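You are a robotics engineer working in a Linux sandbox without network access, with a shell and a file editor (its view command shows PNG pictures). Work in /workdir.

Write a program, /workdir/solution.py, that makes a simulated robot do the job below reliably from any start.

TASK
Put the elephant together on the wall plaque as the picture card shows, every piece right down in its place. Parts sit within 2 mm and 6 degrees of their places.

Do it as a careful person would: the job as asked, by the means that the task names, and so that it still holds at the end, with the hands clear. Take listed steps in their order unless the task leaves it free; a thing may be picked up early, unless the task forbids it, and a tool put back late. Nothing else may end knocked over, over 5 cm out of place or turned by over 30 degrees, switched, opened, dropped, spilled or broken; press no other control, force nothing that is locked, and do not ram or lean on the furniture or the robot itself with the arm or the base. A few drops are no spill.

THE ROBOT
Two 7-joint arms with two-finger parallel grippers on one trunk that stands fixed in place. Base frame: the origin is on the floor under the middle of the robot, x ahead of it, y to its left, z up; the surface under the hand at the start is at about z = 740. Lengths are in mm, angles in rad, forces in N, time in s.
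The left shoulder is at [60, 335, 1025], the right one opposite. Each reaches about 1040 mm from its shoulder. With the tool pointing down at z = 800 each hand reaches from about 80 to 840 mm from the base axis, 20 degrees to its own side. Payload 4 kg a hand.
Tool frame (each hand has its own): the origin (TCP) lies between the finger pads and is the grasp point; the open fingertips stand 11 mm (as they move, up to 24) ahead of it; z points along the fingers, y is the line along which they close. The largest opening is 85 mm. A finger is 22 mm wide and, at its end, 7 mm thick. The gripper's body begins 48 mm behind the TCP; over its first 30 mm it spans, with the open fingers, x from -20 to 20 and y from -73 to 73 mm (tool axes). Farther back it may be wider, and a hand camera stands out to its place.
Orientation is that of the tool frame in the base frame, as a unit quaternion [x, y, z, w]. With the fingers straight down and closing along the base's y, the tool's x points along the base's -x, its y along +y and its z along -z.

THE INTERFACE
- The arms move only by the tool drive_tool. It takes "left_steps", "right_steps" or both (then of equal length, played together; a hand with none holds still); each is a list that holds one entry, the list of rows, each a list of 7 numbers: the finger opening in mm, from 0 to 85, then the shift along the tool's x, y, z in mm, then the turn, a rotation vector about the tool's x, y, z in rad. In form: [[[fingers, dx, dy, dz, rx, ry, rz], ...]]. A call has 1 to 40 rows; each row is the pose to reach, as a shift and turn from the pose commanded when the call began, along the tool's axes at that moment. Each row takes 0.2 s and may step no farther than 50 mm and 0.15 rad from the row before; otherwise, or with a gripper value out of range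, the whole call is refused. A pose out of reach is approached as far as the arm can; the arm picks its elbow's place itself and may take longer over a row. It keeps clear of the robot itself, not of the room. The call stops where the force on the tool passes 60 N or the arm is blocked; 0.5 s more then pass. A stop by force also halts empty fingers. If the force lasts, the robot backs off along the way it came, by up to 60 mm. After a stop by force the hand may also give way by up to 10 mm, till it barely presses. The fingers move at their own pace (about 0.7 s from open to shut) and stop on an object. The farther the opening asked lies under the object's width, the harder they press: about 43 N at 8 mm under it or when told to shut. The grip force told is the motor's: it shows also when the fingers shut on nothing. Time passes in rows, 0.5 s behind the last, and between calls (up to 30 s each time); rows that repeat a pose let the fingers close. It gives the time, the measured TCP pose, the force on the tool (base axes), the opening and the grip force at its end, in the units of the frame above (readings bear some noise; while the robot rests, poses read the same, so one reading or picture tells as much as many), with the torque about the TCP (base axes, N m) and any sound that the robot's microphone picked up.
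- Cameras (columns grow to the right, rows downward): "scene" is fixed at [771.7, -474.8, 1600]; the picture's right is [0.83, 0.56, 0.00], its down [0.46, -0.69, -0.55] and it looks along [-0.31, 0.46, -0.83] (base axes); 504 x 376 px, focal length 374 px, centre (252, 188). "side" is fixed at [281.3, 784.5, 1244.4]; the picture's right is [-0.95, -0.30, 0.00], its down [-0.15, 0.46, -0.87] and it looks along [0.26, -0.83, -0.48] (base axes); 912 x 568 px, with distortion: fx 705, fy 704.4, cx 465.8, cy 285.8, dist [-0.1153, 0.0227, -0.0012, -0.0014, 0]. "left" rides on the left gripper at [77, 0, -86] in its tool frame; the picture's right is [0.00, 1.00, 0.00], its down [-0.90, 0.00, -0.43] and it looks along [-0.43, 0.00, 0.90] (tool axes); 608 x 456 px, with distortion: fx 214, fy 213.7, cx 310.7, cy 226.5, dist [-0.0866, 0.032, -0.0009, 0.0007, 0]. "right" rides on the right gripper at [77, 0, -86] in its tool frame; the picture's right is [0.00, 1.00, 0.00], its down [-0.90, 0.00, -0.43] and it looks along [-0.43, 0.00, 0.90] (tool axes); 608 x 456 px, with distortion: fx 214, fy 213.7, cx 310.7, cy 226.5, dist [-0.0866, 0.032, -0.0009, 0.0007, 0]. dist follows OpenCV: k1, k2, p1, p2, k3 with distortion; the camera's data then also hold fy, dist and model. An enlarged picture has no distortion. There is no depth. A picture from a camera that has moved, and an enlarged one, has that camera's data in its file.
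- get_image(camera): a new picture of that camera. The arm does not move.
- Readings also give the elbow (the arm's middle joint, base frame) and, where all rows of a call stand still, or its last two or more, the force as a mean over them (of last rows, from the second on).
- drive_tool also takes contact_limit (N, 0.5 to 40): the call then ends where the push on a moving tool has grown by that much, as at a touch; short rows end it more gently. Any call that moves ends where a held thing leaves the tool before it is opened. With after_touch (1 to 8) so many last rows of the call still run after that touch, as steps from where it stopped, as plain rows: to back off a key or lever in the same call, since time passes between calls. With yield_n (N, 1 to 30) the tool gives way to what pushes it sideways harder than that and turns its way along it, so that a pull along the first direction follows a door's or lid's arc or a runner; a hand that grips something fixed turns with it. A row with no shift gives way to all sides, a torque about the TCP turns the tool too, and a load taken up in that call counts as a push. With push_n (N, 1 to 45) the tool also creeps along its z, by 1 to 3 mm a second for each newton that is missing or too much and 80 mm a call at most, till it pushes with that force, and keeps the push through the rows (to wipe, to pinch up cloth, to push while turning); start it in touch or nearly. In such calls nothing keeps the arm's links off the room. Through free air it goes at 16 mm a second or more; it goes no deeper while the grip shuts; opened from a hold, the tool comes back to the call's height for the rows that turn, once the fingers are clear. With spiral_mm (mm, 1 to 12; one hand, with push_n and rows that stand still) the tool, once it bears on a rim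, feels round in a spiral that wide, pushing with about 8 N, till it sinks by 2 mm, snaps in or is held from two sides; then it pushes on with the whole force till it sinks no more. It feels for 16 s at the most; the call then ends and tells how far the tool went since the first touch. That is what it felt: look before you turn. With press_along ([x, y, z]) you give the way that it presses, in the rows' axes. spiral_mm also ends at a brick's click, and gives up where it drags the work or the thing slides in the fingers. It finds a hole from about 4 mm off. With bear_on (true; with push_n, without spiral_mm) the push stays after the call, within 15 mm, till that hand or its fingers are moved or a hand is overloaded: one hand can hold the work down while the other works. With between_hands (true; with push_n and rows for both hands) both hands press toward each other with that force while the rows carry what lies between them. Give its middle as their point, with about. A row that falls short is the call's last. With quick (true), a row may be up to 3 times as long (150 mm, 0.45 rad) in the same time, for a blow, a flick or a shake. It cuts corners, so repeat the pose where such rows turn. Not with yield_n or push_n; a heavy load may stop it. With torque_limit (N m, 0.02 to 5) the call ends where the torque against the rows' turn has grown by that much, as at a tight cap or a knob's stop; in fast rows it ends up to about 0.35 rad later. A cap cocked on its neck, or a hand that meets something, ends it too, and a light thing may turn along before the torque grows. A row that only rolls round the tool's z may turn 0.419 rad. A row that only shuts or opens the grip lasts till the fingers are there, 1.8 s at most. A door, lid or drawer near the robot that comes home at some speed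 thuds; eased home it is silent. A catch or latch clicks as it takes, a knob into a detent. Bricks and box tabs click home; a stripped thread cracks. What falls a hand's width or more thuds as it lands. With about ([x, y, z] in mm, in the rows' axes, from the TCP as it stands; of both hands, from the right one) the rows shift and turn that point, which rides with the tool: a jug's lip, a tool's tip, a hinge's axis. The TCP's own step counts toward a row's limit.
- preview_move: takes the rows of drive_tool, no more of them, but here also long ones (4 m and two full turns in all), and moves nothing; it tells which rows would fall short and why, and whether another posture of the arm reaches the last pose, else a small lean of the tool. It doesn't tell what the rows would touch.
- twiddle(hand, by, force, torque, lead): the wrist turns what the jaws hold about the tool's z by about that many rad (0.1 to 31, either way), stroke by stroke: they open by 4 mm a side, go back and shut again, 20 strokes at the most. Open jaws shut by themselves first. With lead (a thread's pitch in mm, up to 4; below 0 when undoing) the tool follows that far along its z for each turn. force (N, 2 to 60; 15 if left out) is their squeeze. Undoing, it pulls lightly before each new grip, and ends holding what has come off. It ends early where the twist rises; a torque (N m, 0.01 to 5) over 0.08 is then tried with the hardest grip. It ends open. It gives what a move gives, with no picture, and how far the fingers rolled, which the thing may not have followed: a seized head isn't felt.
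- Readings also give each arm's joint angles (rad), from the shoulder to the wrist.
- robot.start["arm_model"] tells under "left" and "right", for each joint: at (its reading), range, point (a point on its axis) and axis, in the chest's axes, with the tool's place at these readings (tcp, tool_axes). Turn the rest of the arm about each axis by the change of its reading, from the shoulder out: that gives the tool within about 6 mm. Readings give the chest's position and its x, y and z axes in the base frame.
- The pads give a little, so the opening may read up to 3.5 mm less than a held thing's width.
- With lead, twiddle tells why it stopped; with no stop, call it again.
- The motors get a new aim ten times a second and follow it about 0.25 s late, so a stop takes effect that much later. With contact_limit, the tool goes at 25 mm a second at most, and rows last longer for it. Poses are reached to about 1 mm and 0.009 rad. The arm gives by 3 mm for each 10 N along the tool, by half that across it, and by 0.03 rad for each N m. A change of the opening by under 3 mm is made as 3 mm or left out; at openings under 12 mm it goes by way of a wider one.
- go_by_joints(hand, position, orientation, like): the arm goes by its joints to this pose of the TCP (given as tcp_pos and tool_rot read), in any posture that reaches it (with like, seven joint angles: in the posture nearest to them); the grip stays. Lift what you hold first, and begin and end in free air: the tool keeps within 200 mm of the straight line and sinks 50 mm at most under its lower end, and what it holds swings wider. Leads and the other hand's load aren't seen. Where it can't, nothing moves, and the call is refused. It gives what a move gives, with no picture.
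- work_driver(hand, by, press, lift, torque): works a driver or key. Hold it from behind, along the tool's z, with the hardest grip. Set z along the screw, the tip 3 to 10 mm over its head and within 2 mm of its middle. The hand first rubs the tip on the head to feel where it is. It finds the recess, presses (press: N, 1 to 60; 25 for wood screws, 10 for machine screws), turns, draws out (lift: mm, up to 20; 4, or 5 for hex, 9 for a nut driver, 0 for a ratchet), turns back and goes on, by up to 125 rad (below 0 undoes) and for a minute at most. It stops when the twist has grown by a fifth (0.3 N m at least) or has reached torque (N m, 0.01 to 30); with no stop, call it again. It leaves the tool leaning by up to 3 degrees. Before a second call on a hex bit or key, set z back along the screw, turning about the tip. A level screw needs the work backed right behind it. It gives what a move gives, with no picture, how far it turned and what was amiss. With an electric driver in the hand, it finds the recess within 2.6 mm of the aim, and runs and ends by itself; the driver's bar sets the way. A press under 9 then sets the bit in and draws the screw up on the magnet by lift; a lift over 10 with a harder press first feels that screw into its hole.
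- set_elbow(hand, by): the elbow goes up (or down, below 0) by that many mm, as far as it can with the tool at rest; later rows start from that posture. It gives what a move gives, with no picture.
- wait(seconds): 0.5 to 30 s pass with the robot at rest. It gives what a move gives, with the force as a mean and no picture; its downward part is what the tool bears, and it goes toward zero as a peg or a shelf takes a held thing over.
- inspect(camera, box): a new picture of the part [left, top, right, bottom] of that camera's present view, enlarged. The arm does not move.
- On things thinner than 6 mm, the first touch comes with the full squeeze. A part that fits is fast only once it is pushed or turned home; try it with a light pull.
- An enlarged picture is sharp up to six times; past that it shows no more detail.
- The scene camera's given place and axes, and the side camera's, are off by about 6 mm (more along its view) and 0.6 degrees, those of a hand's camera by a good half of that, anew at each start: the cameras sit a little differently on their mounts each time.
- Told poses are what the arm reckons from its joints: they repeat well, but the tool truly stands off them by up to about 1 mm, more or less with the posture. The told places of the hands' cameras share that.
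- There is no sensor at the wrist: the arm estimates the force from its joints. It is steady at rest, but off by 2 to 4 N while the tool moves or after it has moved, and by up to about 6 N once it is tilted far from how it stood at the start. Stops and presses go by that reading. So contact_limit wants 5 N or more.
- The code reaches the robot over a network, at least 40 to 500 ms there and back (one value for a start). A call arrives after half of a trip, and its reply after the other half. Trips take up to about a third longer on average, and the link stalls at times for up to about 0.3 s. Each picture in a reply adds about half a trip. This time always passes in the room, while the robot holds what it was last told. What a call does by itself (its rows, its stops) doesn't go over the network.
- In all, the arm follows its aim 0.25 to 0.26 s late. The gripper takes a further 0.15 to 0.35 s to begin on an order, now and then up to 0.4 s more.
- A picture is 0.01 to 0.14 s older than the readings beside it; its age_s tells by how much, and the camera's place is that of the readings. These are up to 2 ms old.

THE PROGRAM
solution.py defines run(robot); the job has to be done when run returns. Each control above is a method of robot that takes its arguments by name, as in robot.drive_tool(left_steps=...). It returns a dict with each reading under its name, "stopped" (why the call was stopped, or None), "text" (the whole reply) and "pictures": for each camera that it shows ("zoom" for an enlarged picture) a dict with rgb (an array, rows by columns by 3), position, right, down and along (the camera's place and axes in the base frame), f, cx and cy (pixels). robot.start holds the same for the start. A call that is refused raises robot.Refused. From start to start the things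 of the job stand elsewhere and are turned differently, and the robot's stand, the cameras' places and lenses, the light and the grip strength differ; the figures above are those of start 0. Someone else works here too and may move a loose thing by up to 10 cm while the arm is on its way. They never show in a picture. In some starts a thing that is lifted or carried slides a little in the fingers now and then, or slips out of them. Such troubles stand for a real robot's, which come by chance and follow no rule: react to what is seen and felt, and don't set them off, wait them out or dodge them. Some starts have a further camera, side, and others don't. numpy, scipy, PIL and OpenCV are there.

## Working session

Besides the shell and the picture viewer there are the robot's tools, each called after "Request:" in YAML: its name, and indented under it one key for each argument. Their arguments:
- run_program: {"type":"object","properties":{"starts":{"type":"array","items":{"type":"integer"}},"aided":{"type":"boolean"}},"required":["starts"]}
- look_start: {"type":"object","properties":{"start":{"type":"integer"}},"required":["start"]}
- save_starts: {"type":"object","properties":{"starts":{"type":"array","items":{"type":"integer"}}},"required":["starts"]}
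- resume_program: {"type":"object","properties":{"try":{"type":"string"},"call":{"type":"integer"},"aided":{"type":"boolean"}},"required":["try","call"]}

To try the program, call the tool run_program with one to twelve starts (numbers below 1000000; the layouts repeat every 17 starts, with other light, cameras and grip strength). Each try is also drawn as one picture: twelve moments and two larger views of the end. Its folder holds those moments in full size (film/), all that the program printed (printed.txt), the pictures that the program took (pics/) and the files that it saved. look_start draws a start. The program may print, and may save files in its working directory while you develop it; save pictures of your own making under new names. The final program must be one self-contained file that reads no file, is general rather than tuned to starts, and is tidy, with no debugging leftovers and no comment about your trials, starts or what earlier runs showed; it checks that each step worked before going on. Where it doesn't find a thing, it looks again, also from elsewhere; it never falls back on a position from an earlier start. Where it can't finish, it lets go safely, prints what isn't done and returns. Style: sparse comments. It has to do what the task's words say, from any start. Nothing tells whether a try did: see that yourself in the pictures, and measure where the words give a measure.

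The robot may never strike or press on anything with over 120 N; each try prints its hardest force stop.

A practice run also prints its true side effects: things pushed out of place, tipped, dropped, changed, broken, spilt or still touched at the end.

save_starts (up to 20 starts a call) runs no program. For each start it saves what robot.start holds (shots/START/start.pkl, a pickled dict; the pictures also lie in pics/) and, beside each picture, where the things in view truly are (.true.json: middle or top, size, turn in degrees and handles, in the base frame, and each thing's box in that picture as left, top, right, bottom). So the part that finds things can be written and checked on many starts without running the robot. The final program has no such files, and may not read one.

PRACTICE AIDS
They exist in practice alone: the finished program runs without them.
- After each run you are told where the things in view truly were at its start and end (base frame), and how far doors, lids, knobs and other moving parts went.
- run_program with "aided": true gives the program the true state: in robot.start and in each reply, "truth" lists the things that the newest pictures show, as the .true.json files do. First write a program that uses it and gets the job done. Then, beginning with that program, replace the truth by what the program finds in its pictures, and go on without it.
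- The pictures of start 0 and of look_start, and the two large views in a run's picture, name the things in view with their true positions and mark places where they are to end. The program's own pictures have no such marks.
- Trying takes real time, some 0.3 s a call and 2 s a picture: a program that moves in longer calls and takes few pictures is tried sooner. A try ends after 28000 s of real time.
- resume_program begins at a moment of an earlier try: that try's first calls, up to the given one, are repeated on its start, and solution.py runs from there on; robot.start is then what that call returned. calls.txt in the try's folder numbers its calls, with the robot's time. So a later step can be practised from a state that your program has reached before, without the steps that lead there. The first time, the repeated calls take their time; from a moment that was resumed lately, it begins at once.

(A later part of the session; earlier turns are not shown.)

View /workdir/v/scenes.png

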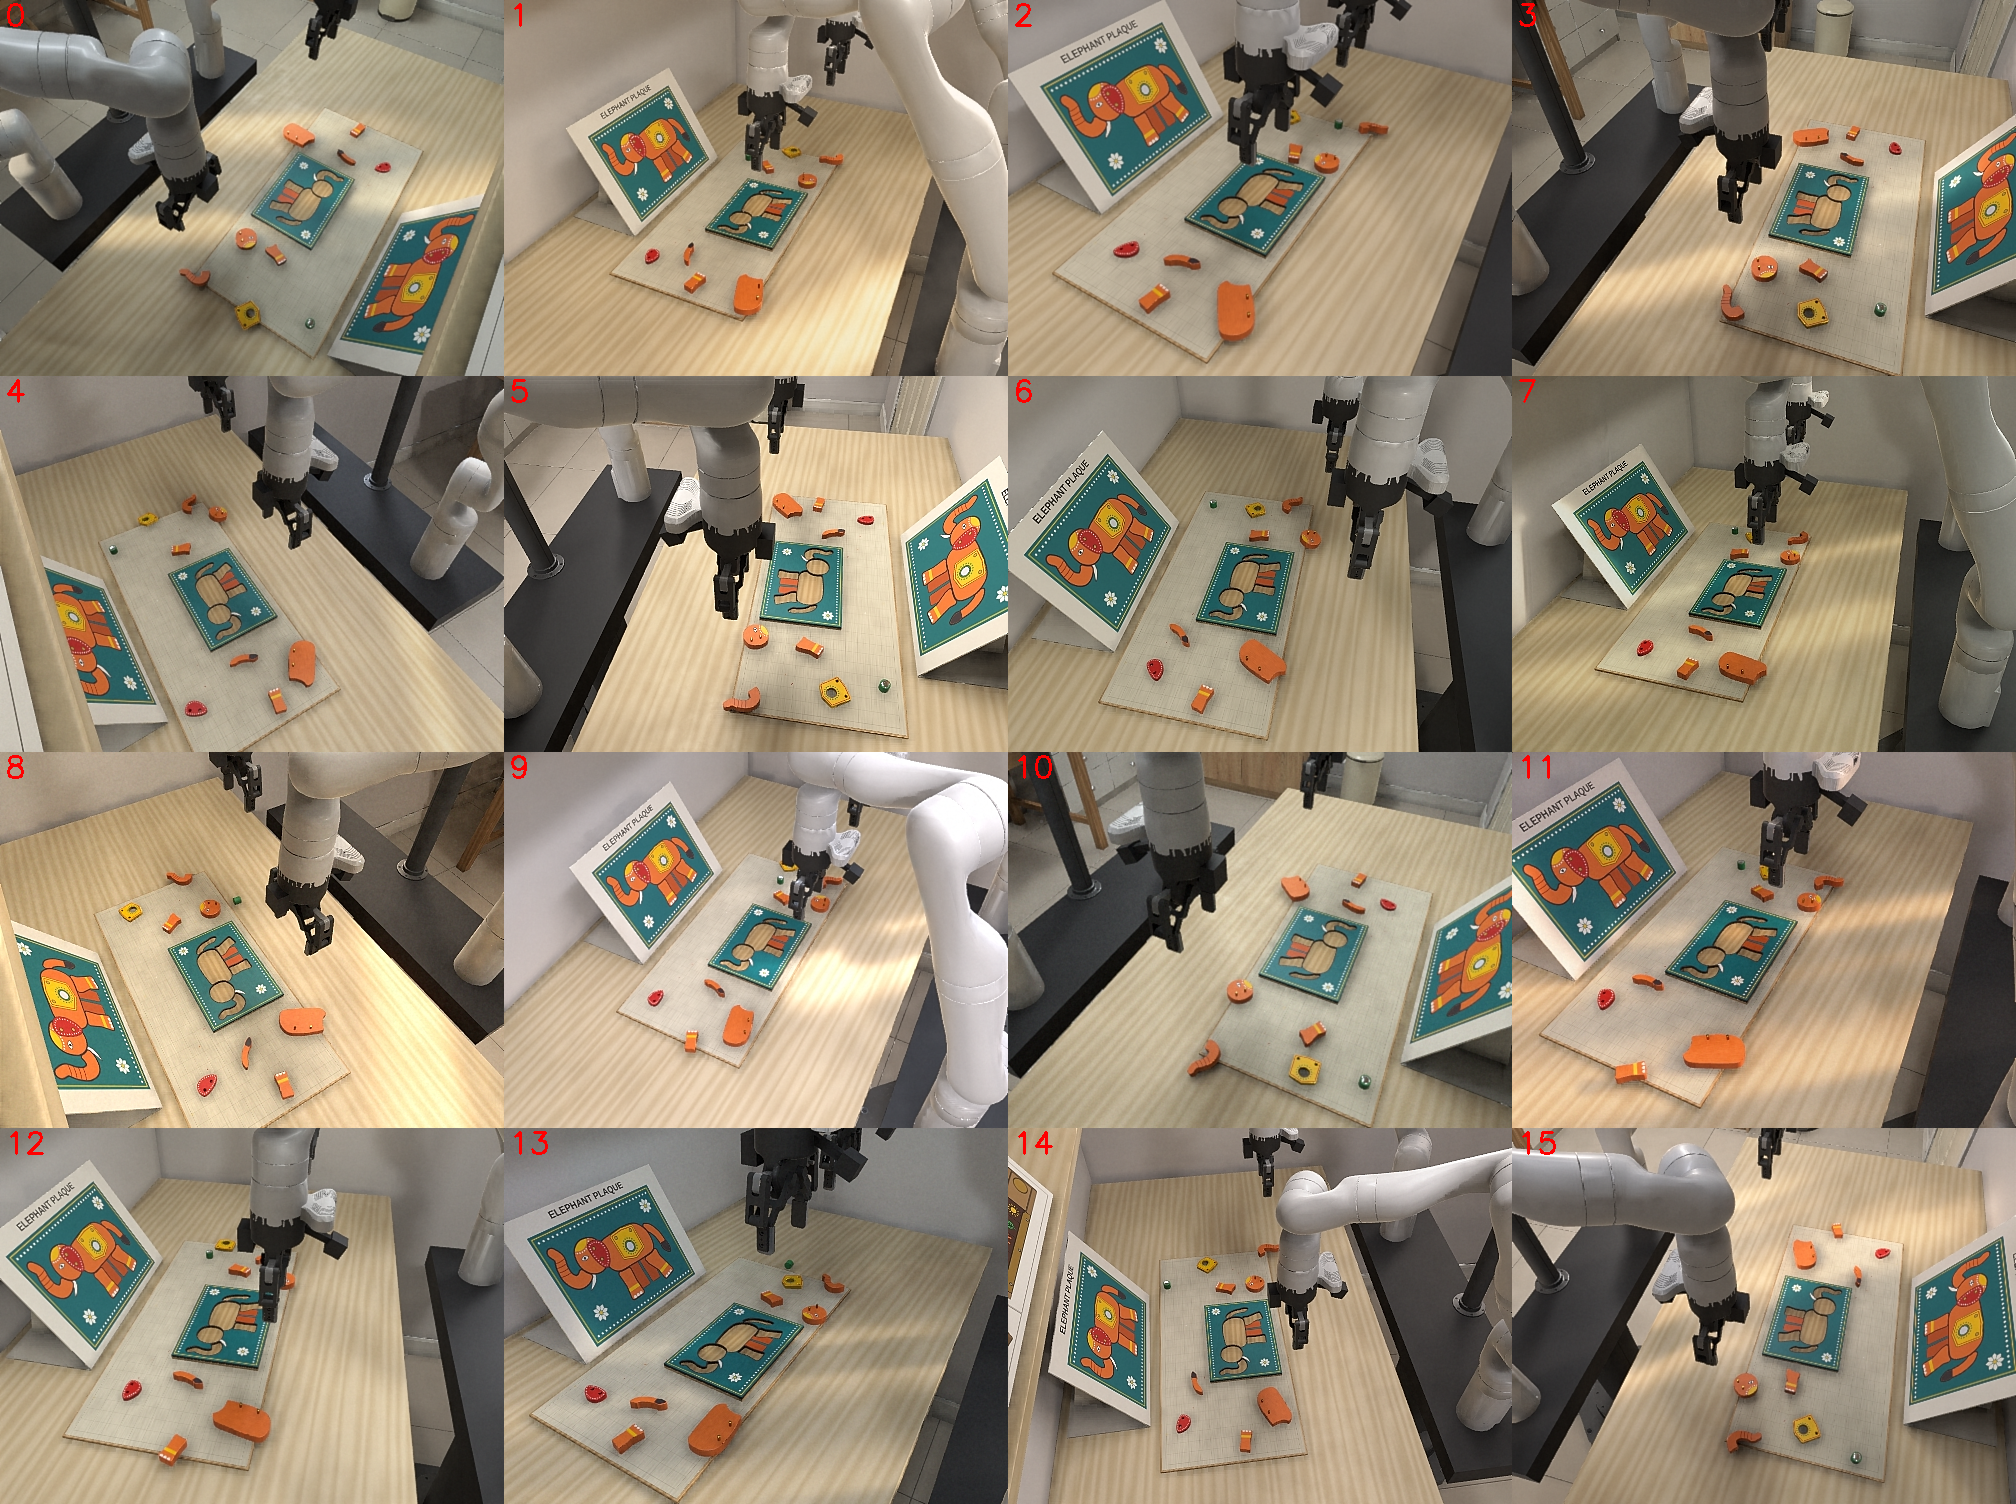

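```bash
cd /workdir; cat > lib0.py <<'EOF'
import numpy as np, pickle, math, cv2
from scipy.spatial.transform import Rotation as Rot

def down(yaw):
    return Rot.from_euler('z', yaw).as_matrix() @ np.diag([-1., 1., -1.])

class Arm:
    def __init__(s, robot, hand):
        s.r, s.hand = robot, hand
        s.last = robot.start
        s.p = np.array(robot.start[hand+'_tcp_pos'], float)
        s.R = Rot.from_quat(robot.start[hand+'_tool_rot']).as_matrix()
        s.open = 85.
    def meas(s):
        return np.array(s.last[s.hand+'_tcp_pos']), Rot.from_quat(s.last[s.hand+'_tool_rot']).as_matrix()
    def move(s, p, R=None, op=None, step=45., hold=0, **kw):
        R = s.R if R is None else R
        op = s.open if op is None else op
        d = s.R.T @ (np.array(p, float)-s.p)
        w = Rot.from_matrix(s.R.T @ R).as_rotvec()
        n = max(1, math.ceil(np.linalg.norm(d)/step), math.ceil(np.linalg.norm(w)/0.14))
        rows = [[op, *(d*k/n), *(w*k/n)] for k in range(1, n+1)]
        rows += [rows[-1]]*hold
        s.last = s.r.drive_tool(**{s.hand+'_steps': [[list(map(float, r)) for r in rows]]}, **kw)
        s.p, s.R, s.open = np.array(p, float), R, op
        return s.last
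EOF
cat > exp1.py <<'EOF'
def run(robot):
    T = {t['name']: t for t in robot.start['truth']}
    print(robot.start['truth'])
    L, Rr = Arm(robot, 'left'), Arm(robot, 'right')
    out = []
    def shot(a, tag, box=None):
        r = robot.get_image(camera=a.hand) if box is None else robot.inspect(camera=a.hand, box=box)
        print(tag, r['text'][:1500])
        out.append((tag, r))
    tilt = Rot.from_euler('y', -math.atan2(0.43, 0.9)).as_matrix()
    def over(a, xy, h, yaw=0.):
        R = down(yaw) @ Rot.from_euler('y', math.atan2(0.431, 0.9024)).as_matrix()
        cam = np.array([xy[0], xy[1], h])
        p = cam - R @ np.array([77, 0, -86.])
        r = a.move(p, R, hold=2)
        print('move', p, r['text'], list(r['pictures']))
    pl = T['wall plaque']['centre']
    over(L, (pl[0], pl[1]), 960)
    shot(L, 'pl')
    shot(L, 'plz', [160, 100, 460, 325])
    shot(L, 'plz2', [260, 190, 360, 265])
    for n in ['body piece', 'front leg piece', 'tail piece', 'ear piece']:
        c = T[n]['centre']
        over(L, c, 920)
        shot(L, n, [210, 150, 410, 300])
    L.move([480, 300, 1050], down(0))
    for n in ['head piece', 'trunk piece', 'hind leg piece', 'saddle cloth piece', 'mirror boss']:
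        c = T[n]['centre']
        over(Rr, c, 920)
        shot(Rr, n, [235, 170, 385, 283])
    pickle.dump(out, open('exp1.pkl', 'wb'))
EOF
cat lib0.py exp1.py > solution.py
```

```text
(no output)
```

Request:
run_program:
  starts: [1]
  aided: true

```text
start 1: the program ran to its end; ended at 27 s after 23 calls; force stops 0; side effects: none; picture: runs/002_start1/film.png
truly, at the start (base frame, mm): body piece middle [489.0, 318.0, 762.0], turned 108.0 degrees; head piece middle [523.0, -143.0, 762.0], turned 11.0 degrees; trunk piece middle [499.0, -290.0, 756.0], turned -80.0 degrees; front leg piece middle [610.0, 336.0, 756.0], turned -10.0 degrees; hind leg piece middle [658.0, -164.0, 756.0], turned -148.0 degrees; tail piece middle [667.0, 259.0, 756.0], turned -2.0 degrees; ear piece middle [744.0, 300.0, 753.0], turned -171.0 degrees; saddle cloth piece middle [621.0, -284.0, 753.0], turned -34.0 degrees; mirror boss middle [728.0, -195.0, 757.0], turned -54.0 degrees; wall plaque middle [590.0, 40.0, 754.0], turned -90.0 degrees; cream project board middle [640.0, 40.0, 744.0], turned -90.0 degrees
truly, at the end (base frame, mm): body piece middle [489.0, 318.0, 762.0], turned 108.0 degrees; head piece middle [523.0, -143.0, 762.0], turned 11.0 degrees; trunk piece middle [499.0, -290.0, 756.0], turned -80.0 degrees; front leg piece middle [610.0, 336.0, 756.0], turned -10.0 degrees; hind leg piece middle [658.0, -164.0, 756.0], turned -148.0 degrees; tail piece middle [667.0, 259.0, 756.0], turned -2.0 degrees; ear piece middle [744.0, 300.0, 753.0], turned -171.0 degrees; saddle cloth piece middle [621.0, -284.0, 753.0], turned -34.0 degrees; mirror boss middle [728.0, -195.0, 757.0], turned -54.0 degrees; cream project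 board middle [640.0, 40.0, 744.0], turned -90.0 degrees; wall plaque middle [590.0, 40.0, 754.0], turned -90.0 degrees; picture card middle [922.0, 34.0, 873.0], turned -91.0 degrees
t_joint angles: [0.176, 1.485, -0.789, 0.033, 0.689, 2.053, 2.911]
right_elbow: [474.0, -264.0, 1065.0]
right hand out of reach, approached as far as the arm can: row 4 (row 4: joint 4, 6 at its end (1 is at the shoulder); short by 11.0 mm and 0.017 rad)
right joints allow a turn about the tool's z of: [5.934, -0.175]
chest position: [0.1, 0.0, 1024.7]
chest axes: [[1.0, 0.0, 0.0], [0.0, 1.0, 0.0], [0.0, 0.0, 1.0]] []
hind leg piece 3.95 times; it has an f, cx and cy of its own
move [ 653.41739376 -284.          809.2114059 ] t: 25.2
left_tcp_pos: [360.3, 301.6, 1056.5]
left_tool_rot: [-0.003, 1.0, 0.0, 0.025]
left_ft_force: [-0.3, 1.0, 1.3]
left_mean force: [-0.28, 0.98, 1.25]
left_wrist_torque: [-0.21, -0.27, -0.01]
left_opening: 85.3
left_grip_force: 0.1
left_joint angles: [-1.208, 0.489, -1.845, 1.845, 0.508, 1.417, 2.402]
left_elbow: [115.9, 514.9, 1399.1]
right_tcp_pos: [613.2, -315.8, 806.7]
right_tool_rot: [0.002, 0.977, 0.002, -0.213]
right_ft_force: [-0.4, -0.3, -1.3]
right_mean force: [-0.74, -0.6, -1.43]
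right_wrist_torque: [-0.02, -0.14, -0.01]
right_opening: 85.3
right_grip_force: 0.0
right_joint angles: [-0.201, 1.274, -0.812, 0.73, 0.654, 1.758, 2.822]
right_elbow: [451.0, -417.0, 1151.9]
right joints allow a turn about the tool's z of: [6.283, -0.349]
chest position: [0.1, 0.0, 1024.7]
chest axes: [[1.0, -0.0001, 0.0], [0.0001, 1.0, 0.0], [0.0, 0.0, 1.0]] []
saddle cloth piece 3.95 times; it has an f, cx and cy of its own
move [ 760.41739376 -195.          809.2114059 ] t: 26.8
left_tcp_pos: [360.2, 301.7, 1056.5]
left_tool_rot: [-0.003, 1.0, 0.001, 0.026]
left_ft_force: [0.2, 1.3, 1.0]
left_wrist_torque: [-0.26, -0.21, -0.03]
left_opening: 85.3
left_grip_force: 0.0
left_joint angles: [-1.208, 0.489, -1.847, 1.845, 0.508, 1.417, 2.402]
left_elbow: [115.9, 514.9, 1399.1]
right_tcp_pos: [660.3, -276.8, 807.4]
right_tool_rot: [0.002, 0.977, 0.002, -0.214]
right_ft_force: [0.3, -0.7, 0.3]
right_wrist_torque: [-0.09, -0.14, -0.03]
right_opening: 85.3
right_grip_force: 0.0
right_joint angles: [0.044, 1.463, -0.752, 0.103, 0.689, 2.03, 3.009]
right_elbow: [478.0, -319.2, 1074.2]
right hand out of reach, approached as far as the arm can: row 2 (row 2: joint 6 at its end (1 is at the shoulder); short by 9.0 mm and 0.0 rad)
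right joints allow a turn about the tool's z of: [6.109, 0.0]
chest position: [0.1, 0.0, 1024.7]
chest axes: [[1.0, 0.0001, 0.0], [-0.0001, 1.0, 0.0], [0.0, 0.0, 1.0]] []
mirror boss 3.95 times; it has an f, cx and cy of its own
```

```bash
cd /workdir; ls runs/002_start1 runs/002_start1/pics; cat runs/002_start1/calls.txt | cut -c1-200; grep -v -E "chest|elbow|torque|grip_force|opening" runs/002_start1/printed.txt | cut -c1-250 | head -120
```

```text
runs/002_start1:
calls.txt
exp1.pkl
film
film.png
pics
printed.txt
solution.py

runs/002_start1/pics:
000_left.json
000_left.png
000_right.json
000_right.png
000_scene.json
000_scene.png
000_side.json
000_side.png
002_left.json
002_left.png
003_zoom.json
003_zoom.png
004_zoom.json
004_zoom.png
007_zoom.json
007_zoom.png
009_zoom.json
009_zoom.png
011_zoom.json
011_zoom.png
014_zoom.json
014_zoom.png
018_zoom.json
018_zoom.png
020_zoom.json
020_zoom.png
022_zoom.json
022_zoom.png
025_zoom.json
025_zoom.png
027_zoom.json
027_zoom.png
1 2.9 s drive_tool
2 3.0 s get_image
3 3.2 s inspect
4 3.5 s inspect
5 6.5 s drive_tool
6 6.6 s inspect
7 8.5 s drive_tool
8 8.6 s inspect
9 10.4 s drive_tool
10 10.5 s inspect
11 11.6 s drive_tool
12 11.7 s inspect
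13 16.2 s drive_tool
14 18.4 s drive_tool
15 18.6 s inspect
16 20.5 s drive_tool
17 20.6 s inspect
18 22.9 s drive_tool
19 23.0 s inspect
20 25.2 s drive_tool
21 25.4 s inspect
22 26.8 s drive_tool
23 27.0 s inspect
[{'name': 'body piece', 'centre': [489.0, 318.0, 762.0], 'size': [103.0, 58.0, 28.0], 'yaw': 108.0, 'tilt': 0, 'foot_top_z': [748.0, 775.0]}, {'name': 'head piece', 'centre': [523.0, -143.0, 762.0], 'size': [53.0, 54.0, 28.0], 'yaw': 11.0, 'tilt': 0,
move [622.41739376  40.         849.2114059 ] t: 2.9
left_tcp_pos: [609.5, 57.7, 868.6]
left_tool_rot: [-0.001, 0.981, 0.0, -0.196]
left_ft_force: [1.1, 1.3, 1.8]
left_joint angles: [0.354, 1.36, -0.648, 0.131, 0.454, 2.032, 2.655]
left hand out of reach, approached as far as the arm can: row 7 (row 7: joint 6 at its end (1 is at the shoulder); short by 30.0 mm and 0.052 rad)
right_tcp_pos: [492.9, -230.0, 1042.4]
right_tool_rot: [0.0, 1.0, 0.0, 0.001]
right_ft_force: [-0.7, -0.7, 0.0]
right_joint angles: [-0.45, 0.569, -1.152, 1.44, 0.52, 1.463, 2.445]
left joints allow a turn about the tool's z of: [0.349, -5.76]
pl taken
plz 1.91 times; it has an f, cx and cy of its own
plz2 6.01 times; it has an f, cx and cy of its own
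move [521.41739376 318.         809.2114059 ] t: 6.5
left_tcp_pos: [510.0, 335.6, 824.5]
left_tool_rot: [-0.001, 0.981, 0.0, -0.196]
left_ft_force: [2.5, 0.7, 1.1]
left_mean force: [1.54, 1.3, 1.14]
left_joint angles: [-0.356, 0.977, -0.689, 1.344, 0.487, 1.412, 2.758]
right_tcp_pos: [492.9, -230.1, 1042.4]
right_tool_rot: [0.0, 1.0, 0.0, 0.001]
right_ft_force: [-0.3, -0.3, -0.6]
right_mean force: [-0.41, -0.36, -0.64]
right_joint angles: [-0.45, 0.569, -1.152, 1.44, 0.52, 1.463, 2.447]
left joints allow a turn about the tool's z of: [0.698, -6.283]
body piece 2.94 times; it has an f, cx and cy of its own
move [642.41739376 336.         809.2114059 ] t: 8.5
left_tcp_pos: [631.0, 353.9, 829.6]
left_tool_rot: [-0.001, 0.981, 0.0, -0.196]
left_ft_force: [1.5, 0.7, 1.8]
left_mean force: [1.77, 0.97, 1.9]
left_joint angles: [-0.195, 1.227, -0.628, 0.642, 0.531, 1.772, 2.967]
right_tcp_pos: [492.9, -230.0, 1042.4]
right_tool_rot: [0.0, 1.0, 0.0, 0.001]
right_ft_force: [-0.2, -0.3, -0.5]
right_mean force: [-0.23, -0.15, -0.42]
right_joint angles: [-0.45, 0.569, -1.152, 1.44, 0.52, 1.463, 2.447]
left joints allow a turn about the tool's z of: [0.175, -6.283]
front leg piece 2.94 times; it has an f, cx and cy of its own
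move [699.41739376 259.         809.2114059 ] t: 10.4
left_tcp_pos: [668.5, 301.9, 831.5]
left_tool_rot: [-0.001, 0.981, 0.0, -0.196]
left_ft_force: [0.5, 0.3, 1.1]
left_joint angles: [0.014, 1.417, -0.586, 0.105, 0.548, 2.03, 3.06]
left hand out of reach, approached as far as the arm can: row 3 (row 3: joint 4, 6, 7 at its end (1 is at the shoulder); short by 32.0 mm and 0.0 rad)
right_tcp_pos: [492.9, -230.2, 1042.4]
right_tool_rot: [0.0, 1.0, 0.0, 0.001]
right_ft_force: [-0.2, -0.3, -1.2]
right_joint angles: [-0.452, 0.569, -1.152, 1.44, 0.52, 1.463, 2.447]
left joints allow a turn about the tool's z of: [0.0, -6.109]
tail piece 2.94 times; it has an f, cx and cy of its own
move [776.41739376 300.         809.2114059 ] t: 11.6
left_tcp_pos: [669.4, 303.0, 832.6]
left_tool_rot: [-0.001, 0.981, 0.0, -0.196]
left_ft_force: [1.0, 0.0, 1.6]
left_joint angles: [0.024, 1.433, -0.581, 0.056, 0.552, 2.056, 3.079]
left hand out of reach, approached as far as the arm can: row 1 (row 1: joint 6, 7 at its end (1 is at the shoulder); short by 42.0 mm and 0.0 rad)
right_tcp_pos: [492.9, -230.2, 1042.4]
right_tool_rot: [0.0, 1.0, 0.0, 0.001]
right_ft_force: [-0.1, -0.3, -1.2]
right_joint angles: [-0.452, 0.569, -1.152, 1.44, 0.52, 1.463, 2.447]
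left joints allow a turn about the tool's z of: [0.0, -6.109]
ear piece 2.94 times; it has an f, cx and cy of its own
move [ 555.41739376 -143.          809.2114059 ] t: 18.4
left_tcp_pos: [360.3, 301.5, 1056.6]
left_tool_rot: [-0.003, 1.0, 0.0, 0.025]
left_ft_force: [1.0, 0.7, 0.5]
left_mean force: [0.7, 0.68, 0.6]
left_joint angles: [-1.208, 0.489, -1.845, 1.843, 0.508, 1.417, 2.402]
right_tcp_pos: [555.3, -144.0, 808.5]
right_tool_rot: [0.002, 0.976, 0.0, -0.22]
right_ft_force: [0.2, -1.7, -0.4]
right_mean force: [0.45, -1.49, -0.85]
right_joint angles: [-0.003, 1.234, -0.883, 0.913, 0.585, 1.646, 2.482]
right joints allow a turn about the tool's z of: [6.283, -0.698]
head piece 3.95 times; it has an f, cx and cy of its own
move [ 531.41739376 -290.          809.2114059 ] t: 20.5
left_tcp_pos: [360.3, 301.5, 1056.6]
left_tool_rot: [-0.003, 1.0, 0.001, 0.026]
left_ft_force: [0.7, 0.2, 0.1]
left_mean force: [0.79, 0.31, 0.02]
left_joint angles: [-1.208, 0.489, -1.845, 1.843, 0.508, 1.417, 2.402]
right_tcp_pos: [531.2, -290.2, 809.3]
right_tool_rot: [0.002, 0.976, 0.0, -0.22]
right_ft_force: [0.3, -0.7, -0.2]
right_mean force: [-0.1, -1.15, 0.05]
right_joint angles: [-0.314, 1.15, -0.899, 1.183, 0.641, 1.567, 2.604]
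right joints allow a turn about the tool's z of: [6.283, -0.698]
trunk piece 3.95 times; it has an f, cx and cy of its own
move [ 690.41739376 -164.          809.2114059 ] t: 22.9
left_tcp_pos: [360.2, 301.7, 1056.6]
left_tool_rot: [-0.003, 1.0, 0.0, 0.025]
left_ft_force: [0.3, 0.8, 1.2]
left_joint angles: [-1.208, 0.489, -1.847, 1.843, 0.508, 1.417, 2.402]
right_tcp_pos: [650.5, -195.7, 807.5]
right_tool_rot: [0.002, 0.977, 0.001, -0.214]
right_ft_force: [-0.8, -1.1, -1.0]
right_joint angles: [0.176, 1.485, -0.789, 0.033, 0.689, 2.053, 2.911]
right hand out of reach, approached as far as the arm can: row 4 (row 4: joint 4, 6 at its end (1 is at the shoulder); short by 11.0 mm and 0.017 rad)
right joints allow a turn about the tool's z of: [5.934, -0.175]
hind leg piece 3.95 times; it has an f, cx and cy of its own
move [ 653.41739376 -284.          809.2114059 ] t: 25.2
left_tcp_pos: [360.3, 301.6, 1056.5]
left_tool_rot: [-0.003, 1.0, 0.0, 0.025]
left_ft_force: [-0.3, 1.0, 1.3]
left_mean force: [-0.28, 0.98, 1.25]
left_joint angles: [-1.208, 0.489, -1.845, 1.845, 0.508, 1.417, 2.402]
right_tcp_pos: [613.2, -315.8, 806.7]
right_tool_rot: [0.002, 0.977, 0.002, -0.213]
right_ft_force: [-0.4, -0.3, -1.3]
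right_mean force: [-0.74, -0.6, -1.43]
right_joint angles: [-0.201, 1.274, -0.812, 0.73, 0.654, 1.758, 2.822]
right joints allow a turn about the tool's z of: [6.283, -0.349]
saddle cloth piece 3.95 times; it has an f, cx and cy of its own
move [ 760.41739376 -195.          809.2114059 ] t: 26.8
left_tcp_pos: [360.2, 301.7, 1056.5]
left_tool_rot: [-0.003, 1.0, 0.001, 0.026]
left_ft_force: [0.2, 1.3, 1.0]
```

View /workdir/runs/002_start1/film.png

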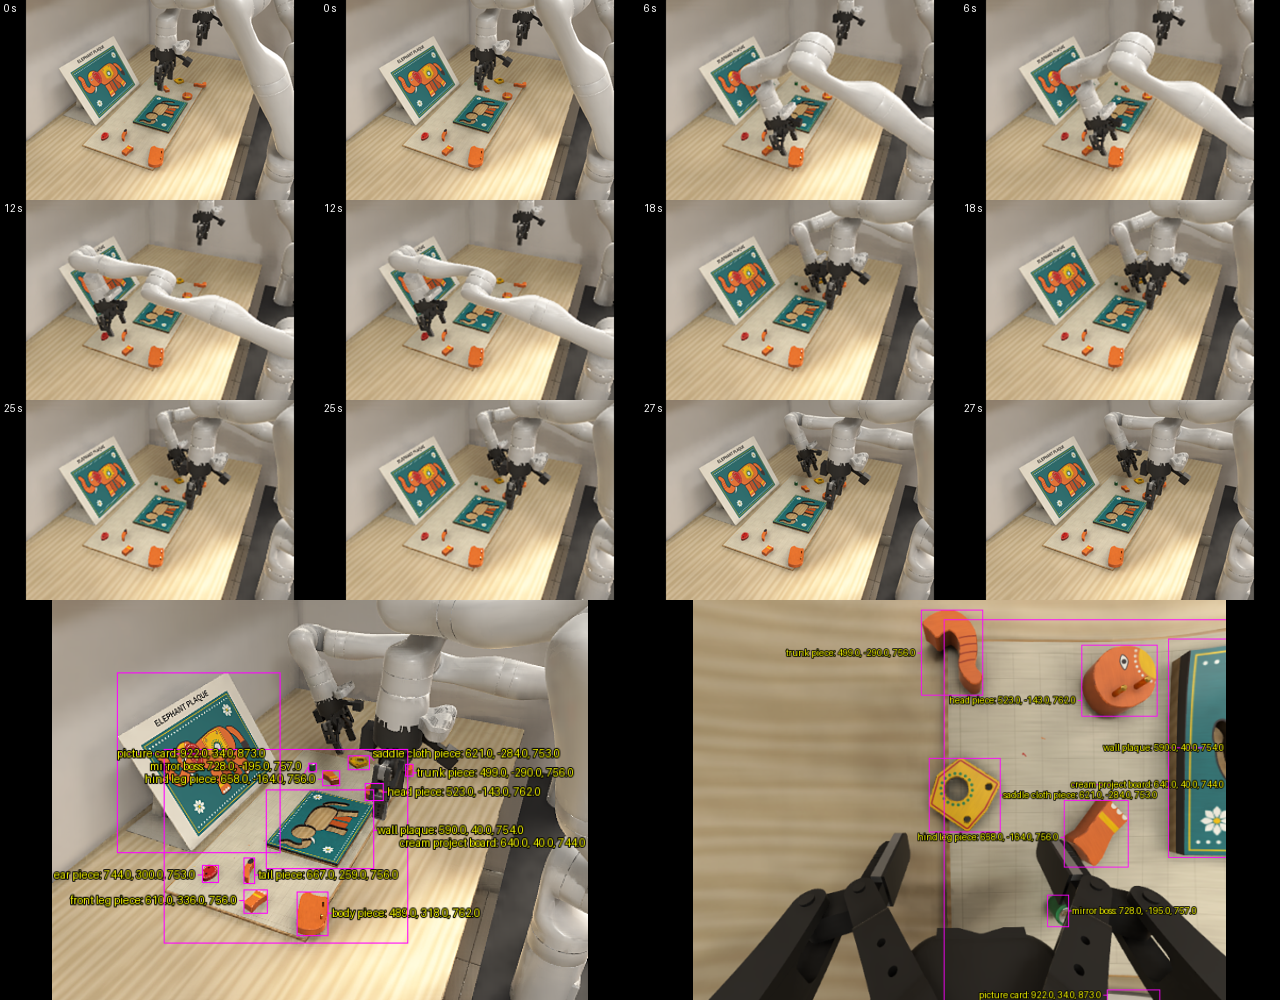

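```bash
cd /workdir; python3 -c "
import cv2,numpy as np,glob
fs=['002_left','003_zoom','004_zoom','007_zoom','009_zoom','011_zoom','018_zoom','020_zoom','025_zoom']
ims=[cv2.imread(f'runs/002_start1/pics/{f}.png') for f in fs]
print([i.shape for i in ims])
ims=[cv2.resize(i,(608,456)) for i in ims]
cv2.imwrite('v/a.png',np.vstack([np.hstack(ims[r*3:r*3+3]) for r in range(3)]))
"; cat runs/002_start1/pics/003_zoom.json;  cat runs/002_start1/pics/004_zoom.json; cat runs/002_start1/pics/002_left.json
```

```text
[(456, 608, 3), (454, 608, 3), (454, 608, 3), (454, 608, 3), (454, 608, 3), (454, 608, 3), (454, 608, 3), (454, 608, 3), (454, 608, 3)]
{"position": [571.9, 56.8, 979.2], "right": [-0.0018, 1.0, -0.0003], "down": [0.9987, 0.0018, 0.0505], "along": [0.0505, -0.0003, -0.9987], "f": 409.4, "cx": 306.1, "cy": 255.3, "age_s": 0.027}{"position": [571.9, 56.8, 979.3], "right": [-0.0018, 1.0, -0.0003], "down": [0.9987, 0.0018, 0.0506], "along": [0.0506, -0.0003, -0.9987], "f": 1285.2, "cx": 308.3, "cy": 220.9, "age_s": 0.023}{"position": [571.9, 56.8, 979.1], "right": [-0.0019, 1.0, -0.0003], "down": [0.9987, 0.0019, 0.0504], "along": [0.0504, -0.0002, -0.9987], "f": 214.0, "cx": 310.7, "cy": 226.5, "fy": 213.7, "dist": [-0.0866, 0.032, -0.0009, 0.0007, 0], "model": "radial", "age_s": 0.041}
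```

View /workdir/v/a.png

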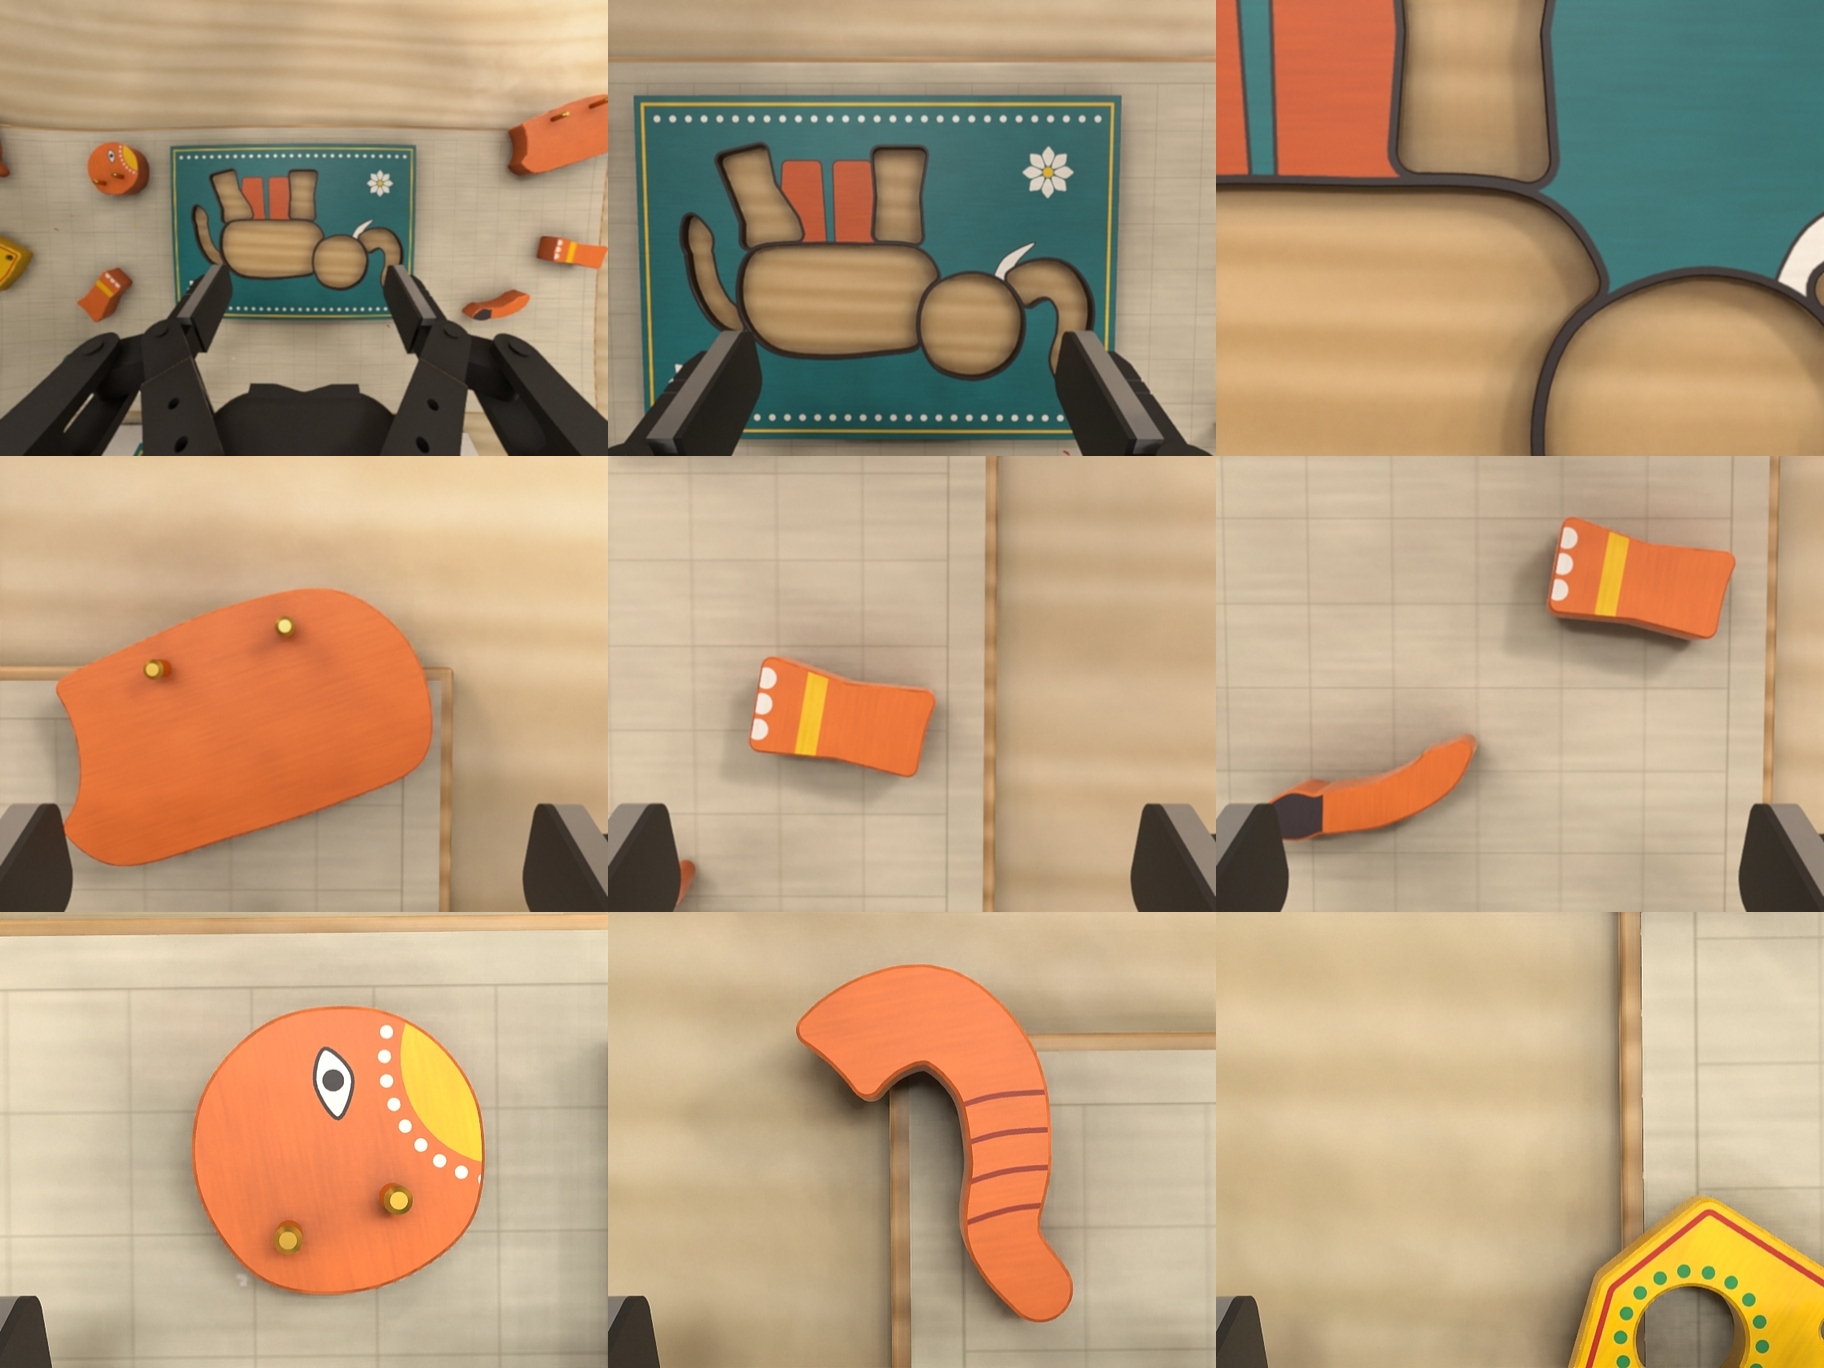

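```bash
cd /workdir; cat > lib0.py <<'EOF'
import numpy as np, pickle, math, cv2
from scipy.spatial.transform import Rotation as Rot

def tool(yaw, pitch=0.):
    return Rot.from_euler('z', yaw).as_matrix() @ np.diag([-1., 1., -1.]) @ Rot.from_euler('y', pitch).as_matrix()
LOOK = math.atan2(0.431, 0.9024)
CAM = np.array([77, 0, -86.])
class Arm:
    def __init__(s, robot, hand):
        s.r, s.hand = robot, hand
        s.last = robot.start
        s.open = 85.; s.yaw = 0.; s.pitch = 0.
    def meas(s):
        return np.array(s.last[s.hand+'_tcp_pos']), Rot.from_quat(s.last[s.hand+'_tool_rot']).as_matrix()
    def move(s, p, yaw=None, pitch=None, op=None, step=45., hold=0, **kw):
        yaw = s.yaw if yaw is None else yaw
        pitch = s.pitch if pitch is None else pitch
        op = s.open if op is None else op
        p = np.array(p, float)
        if abs(yaw-s.yaw) > 2.8:
            s.move((p+s.meas()[0])/2, (yaw+s.yaw)/2, (pitch+s.pitch)/2, op)
        p0, R0 = s.meas()
        n = max(1, math.ceil(np.linalg.norm(p-p0)/step), math.ceil(math.hypot(yaw-s.yaw, pitch-s.pitch)/0.125))
        rows = []
        for k in range(1, n+1):
            a = k/n
            R = tool(s.yaw+(yaw-s.yaw)*a, s.pitch+(pitch-s.pitch)*a)
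            rows.append([op, *(R0.T@(p-p0)*a), *Rot.from_matrix(R0.T@R).as_rotvec()])
        rows += [rows[-1]]*hold
        s.last = s.r.drive_tool(**{s.hand+'_steps': [[list(map(float, r)) for r in rows]]}, **kw)
        s.yaw, s.pitch, s.open = yaw, pitch, op
        q, R = s.meas()
        print(s.hand, 'to', p.round(1), round(yaw, 2), round(pitch, 2), 'err', (q-p).round(1), Rot.from_matrix(R@tool(yaw, pitch).T).as_rotvec().round(4), s.last[s.hand+'_joint angles'], s.last[s.hand+'_opening'], s.last[s.hand+'_ft_force'], s.last['stopped'], [l for l in s.last['text'].split('\n') if 'reach' in l])
        return s.last
    def aim(s, target, dist, yaw, pitch, **kw):
        R = tool(yaw, pitch)
        cam = np.array(target, float) - dist * R @ np.array([-0.431, 0, 0.9024])
        return s.move(cam - R@CAM, yaw, pitch, **kw)
EOF
cat > exp2.py <<'EOF'
def run(robot):
    T = {t['name']: t for t in robot.start['truth']}
    L, Rr = Arm(robot, 'left'), Arm(robot, 'right')
    out = []
    def shot(a, tag, box=None):
        r = robot.get_image(camera=a.hand) if box is None else robot.inspect(camera=a.hand, box=box)
        out.append((tag, a.hand, r, a.last))
    def zoom(k, cy=226):
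        return [int(311-304/k), int(cy-228/k), int(311+304/k), int(cy+228/k)]
    pl = np.array(T['wall plaque']['centre']); pl[2] = 760
    print(robot.preview_move(left_steps=[[[85, -300, 0, 300, 0, 0, 0]]]))
    print(robot.preview_move(left_steps=[[[85, -30, 0, 30, 0, 0, -3], [85, -30, 0, 30, 0, 0, -5]]]))
    Rr.move([400, -330, 1000])
    for a, sg in ((L, 1), (Rr, -1)):
        for yaw, pitch, d in [(0, 0, 240), (0.8, 0, 240), (1.6, 0, 240), (2.4, 0, 240), (3.14, 0, 240), (3.14, LOOK, 240), (3.9, 0, 240), (4.7, 0, 240)]:
            R = tool(sg*yaw, pitch)
            a.aim(pl + R[:, 0]*[1, 1, 0]*-25, d, sg*yaw, pitch, hold=2)
            shot(a, 'plaque', zoom(1.7, 190))
        if a is L:
            for dy in (-70, 0, 70):
                for dx in (-35, 30):
                    a.aim(pl + [dx-10, dy, 0], 175, math.pi, LOOK, hold=2)
                    shot(a, 'pocket', zoom(3.5, 214))
            names = ['body piece', 'front leg piece', 'tail piece', 'ear piece']
        else:
            names = ['head piece', 'trunk piece', 'hind leg piece', 'saddle cloth piece', 'mirror boss']
        for n in names:
            c = np.array(T[n]['centre']); c[2] = 762
            a.aim(c + [-8, 0, 0], 190, sg*math.pi, LOOK, hold=2)
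            shot(a, n, zoom({'body piece': 3.5, 'mirror boss': 6, 'ear piece': 6}.get(n, 5), 217))
        a.move([400, sg*330, 1000], sg*1.5, 0)
    pickle.dump(out, open('exp.pkl', 'wb'))
EOF
cat lib0.py exp2.py > solution.py
```

```text
(no output)
```

Request:
run_program:
  starts: [1]
  aided: true

```text
start 1: the program ran to its end; ended at 84 s after 67 calls; force stops 0; side effects: none; picture: runs/003_start1/film.png
truly, at the start (base frame, mm): body piece middle [489.0, 318.0, 762.0], turned 108.0 degrees; head piece middle [523.0, -143.0, 762.0], turned 11.0 degrees; trunk piece middle [499.0, -290.0, 756.0], turned -80.0 degrees; front leg piece middle [610.0, 336.0, 756.0], turned -10.0 degrees; hind leg piece middle [658.0, -164.0, 756.0], turned -148.0 degrees; tail piece middle [667.0, 259.0, 756.0], turned -2.0 degrees; ear piece middle [744.0, 300.0, 753.0], turned -171.0 degrees; saddle cloth piece middle [621.0, -284.0, 753.0], turned -34.0 degrees; mirror boss middle [728.0, -195.0, 757.0], turned -54.0 degrees; wall plaque middle [590.0, 40.0, 754.0], turned -90.0 degrees; cream project board middle [640.0, 40.0, 744.0], turned -90.0 degrees
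truly, at the end (base frame, mm): body piece middle [489.0, 318.0, 762.0], turned 108.0 degrees; head piece middle [523.0, -143.0, 762.0], turned 11.0 degrees; trunk piece middle [499.0, -290.0, 756.0], turned -80.0 degrees; front leg piece middle [610.0, 336.0, 756.0], turned -10.0 degrees; hind leg piece middle [658.0, -164.0, 756.0], turned -148.0 degrees; tail piece middle [667.0, 259.0, 756.0], turned -2.0 degrees; ear piece middle [744.0, 300.0, 753.0], turned -171.0 degrees; saddle cloth piece middle [621.0, -284.0, 753.0], turned -34.0 degrees; mirror boss middle [728.0, -195.0, 757.0], turned -54.0 degrees; wall plaque middle [590.0, 40.0, 754.0], turned -90.0 degrees
.0] None []
left to [ 400.  330. 1000.] 1.5 0 err [-0.9  0.5 -0.5] [-0.0002 -0.0057 -0.007 ] [-1.021, 0.436, -1.395, 1.857, 0.459, 1.234, 1.133] 85.3 [1.2, 0.2, 0.8] None []
right to [588.6  40.  890.6] 0 0 err [-0.3 -0.6 -1.9] [-0.004  0.008  0.   ] [0.342, 1.072, -0.838, 0.838, 0.714, 1.461, 2.21] 85.3 [0.0, 0.5, -0.2] None []
right to [589.   41.  890.6] -0.8 0 err [0.5 0.5 0.6] [-0.0018  0.0008  0.0007] [0.377, 1.04, -0.717, 0.834, 0.611, 1.431, 1.452] 85.3 [-0.7, -0.2, -0.8] None []
right to [590.   41.4 890.6] -1.6 0 err [ 0.1 -0.3 -0.2] [ 0.0056 -0.0057 -0.0047] [0.415, 1.0, -0.559, 0.855, 0.471, 1.379, 0.703] 85.3 [-0.4, -0.2, -0.2] None []
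right to [591.1  41.  890.6] -2.4 0 err [0.3 0.1 0.4] [0.0016 0.007  0.0012] [0.456, 0.991, -0.435, 0.829, 0.363, 1.382, -0.033] 85.3 [0.5, 0.1, 0.3] None []
right to [591.4  40.  890.6] -3.14 0 err [-0.1 -0.5 -0.3] [-0.002  -0.      0.0044] [0.508, 0.965, -0.278, 0.845, 0.232, 1.356, -0.712] 85.3 [-0.9, 0.2, 0.0] None []
right to [535.   39.9 889.2] -3.14 0.45 err [-0.1  0.5 -0.1] [ 0.0009 -0.0022 -0.0055] [0.813, 0.651, -0.017, 1.576, 0.552, 0.679, -1.222] 85.3 [-0.1, 0.0, -0.1] None []
right to [591.   39.  890.6] -3.9 0 err [-0.   0.2 -0.7] [-0.0007 -0.0019  0.0022] [0.579, 0.948, -0.073, 0.855, 0.063, 1.34, -1.393] 85.3 [-0.2, -0.5, 0.3] None []
right to [590.   38.6 890.6] -4.7 0 err [-0.2  0.3  0.3] [-0.0014 -0.0014  0.0003] [0.632, 0.937, 0.068, 0.867, -0.054, 1.337, -2.138] 85.3 [-1.2, -1.4, -0.2] None []
right to [ 482.6 -143.   841.2] -3.14 0.45 err [0.2 0.  0.6] [-0.0043  0.0022  0.0011] [0.731, 0.485, 0.211, 2.164, 0.831, 0.183, -1.354] 85.3 [-0.9, 1.3, 0.0] None []
right to [ 458.6 -290.   841.2] -3.14 0.45 err [-0.5 -0.4 -0.8] [ 0.0059 -0.0022  0.0013] [0.553, 0.415, 0.536, 2.416, 1.082, -0.192, -1.218] 85.3 [-1.5, 0.1, 0.2] None []
right to [ 617.6 -164.   841.2] -3.14 0.45 err [ 0.3 -0.1 -1. ] [-0.0039  0.0017 -0.0009] [0.236, 0.663, -0.204, 1.785, 0.812, 0.398, -1.08] 85.3 [-0.8, -0.3, 0.0] None []
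right to [ 580.6 -284.   841.2] -3.14 0.45 err [-0.5 -0.4  0.6] [ 0.0059 -0.0022  0.0013] [-0.031, 0.559, -0.195, 2.016, 0.852, 0.192, -0.92] 85.3 [-1.1, 0.1, 0.0] None []
right to [ 687.6 -195.   841.2] -3.14 0.45 err [ 0.7  0.3 -0.4] [-0.0043  0.0041  0.0011] [0.07, 0.775, -0.328, 1.569, 0.764, 0.504, -0.878] 85.3 [-0.8, 0.5, 0.0] None []
right to [ 400. -330. 1000.] -1.5 0 err [-0.6  0.8 -1.4] [-0.0012 -0.0071 -0.0015] [-1.033, 0.532, -1.513, 1.859, 0.56, 1.29, 1.0] 85.3 [0.3, -0.9, -1.2] None []
```

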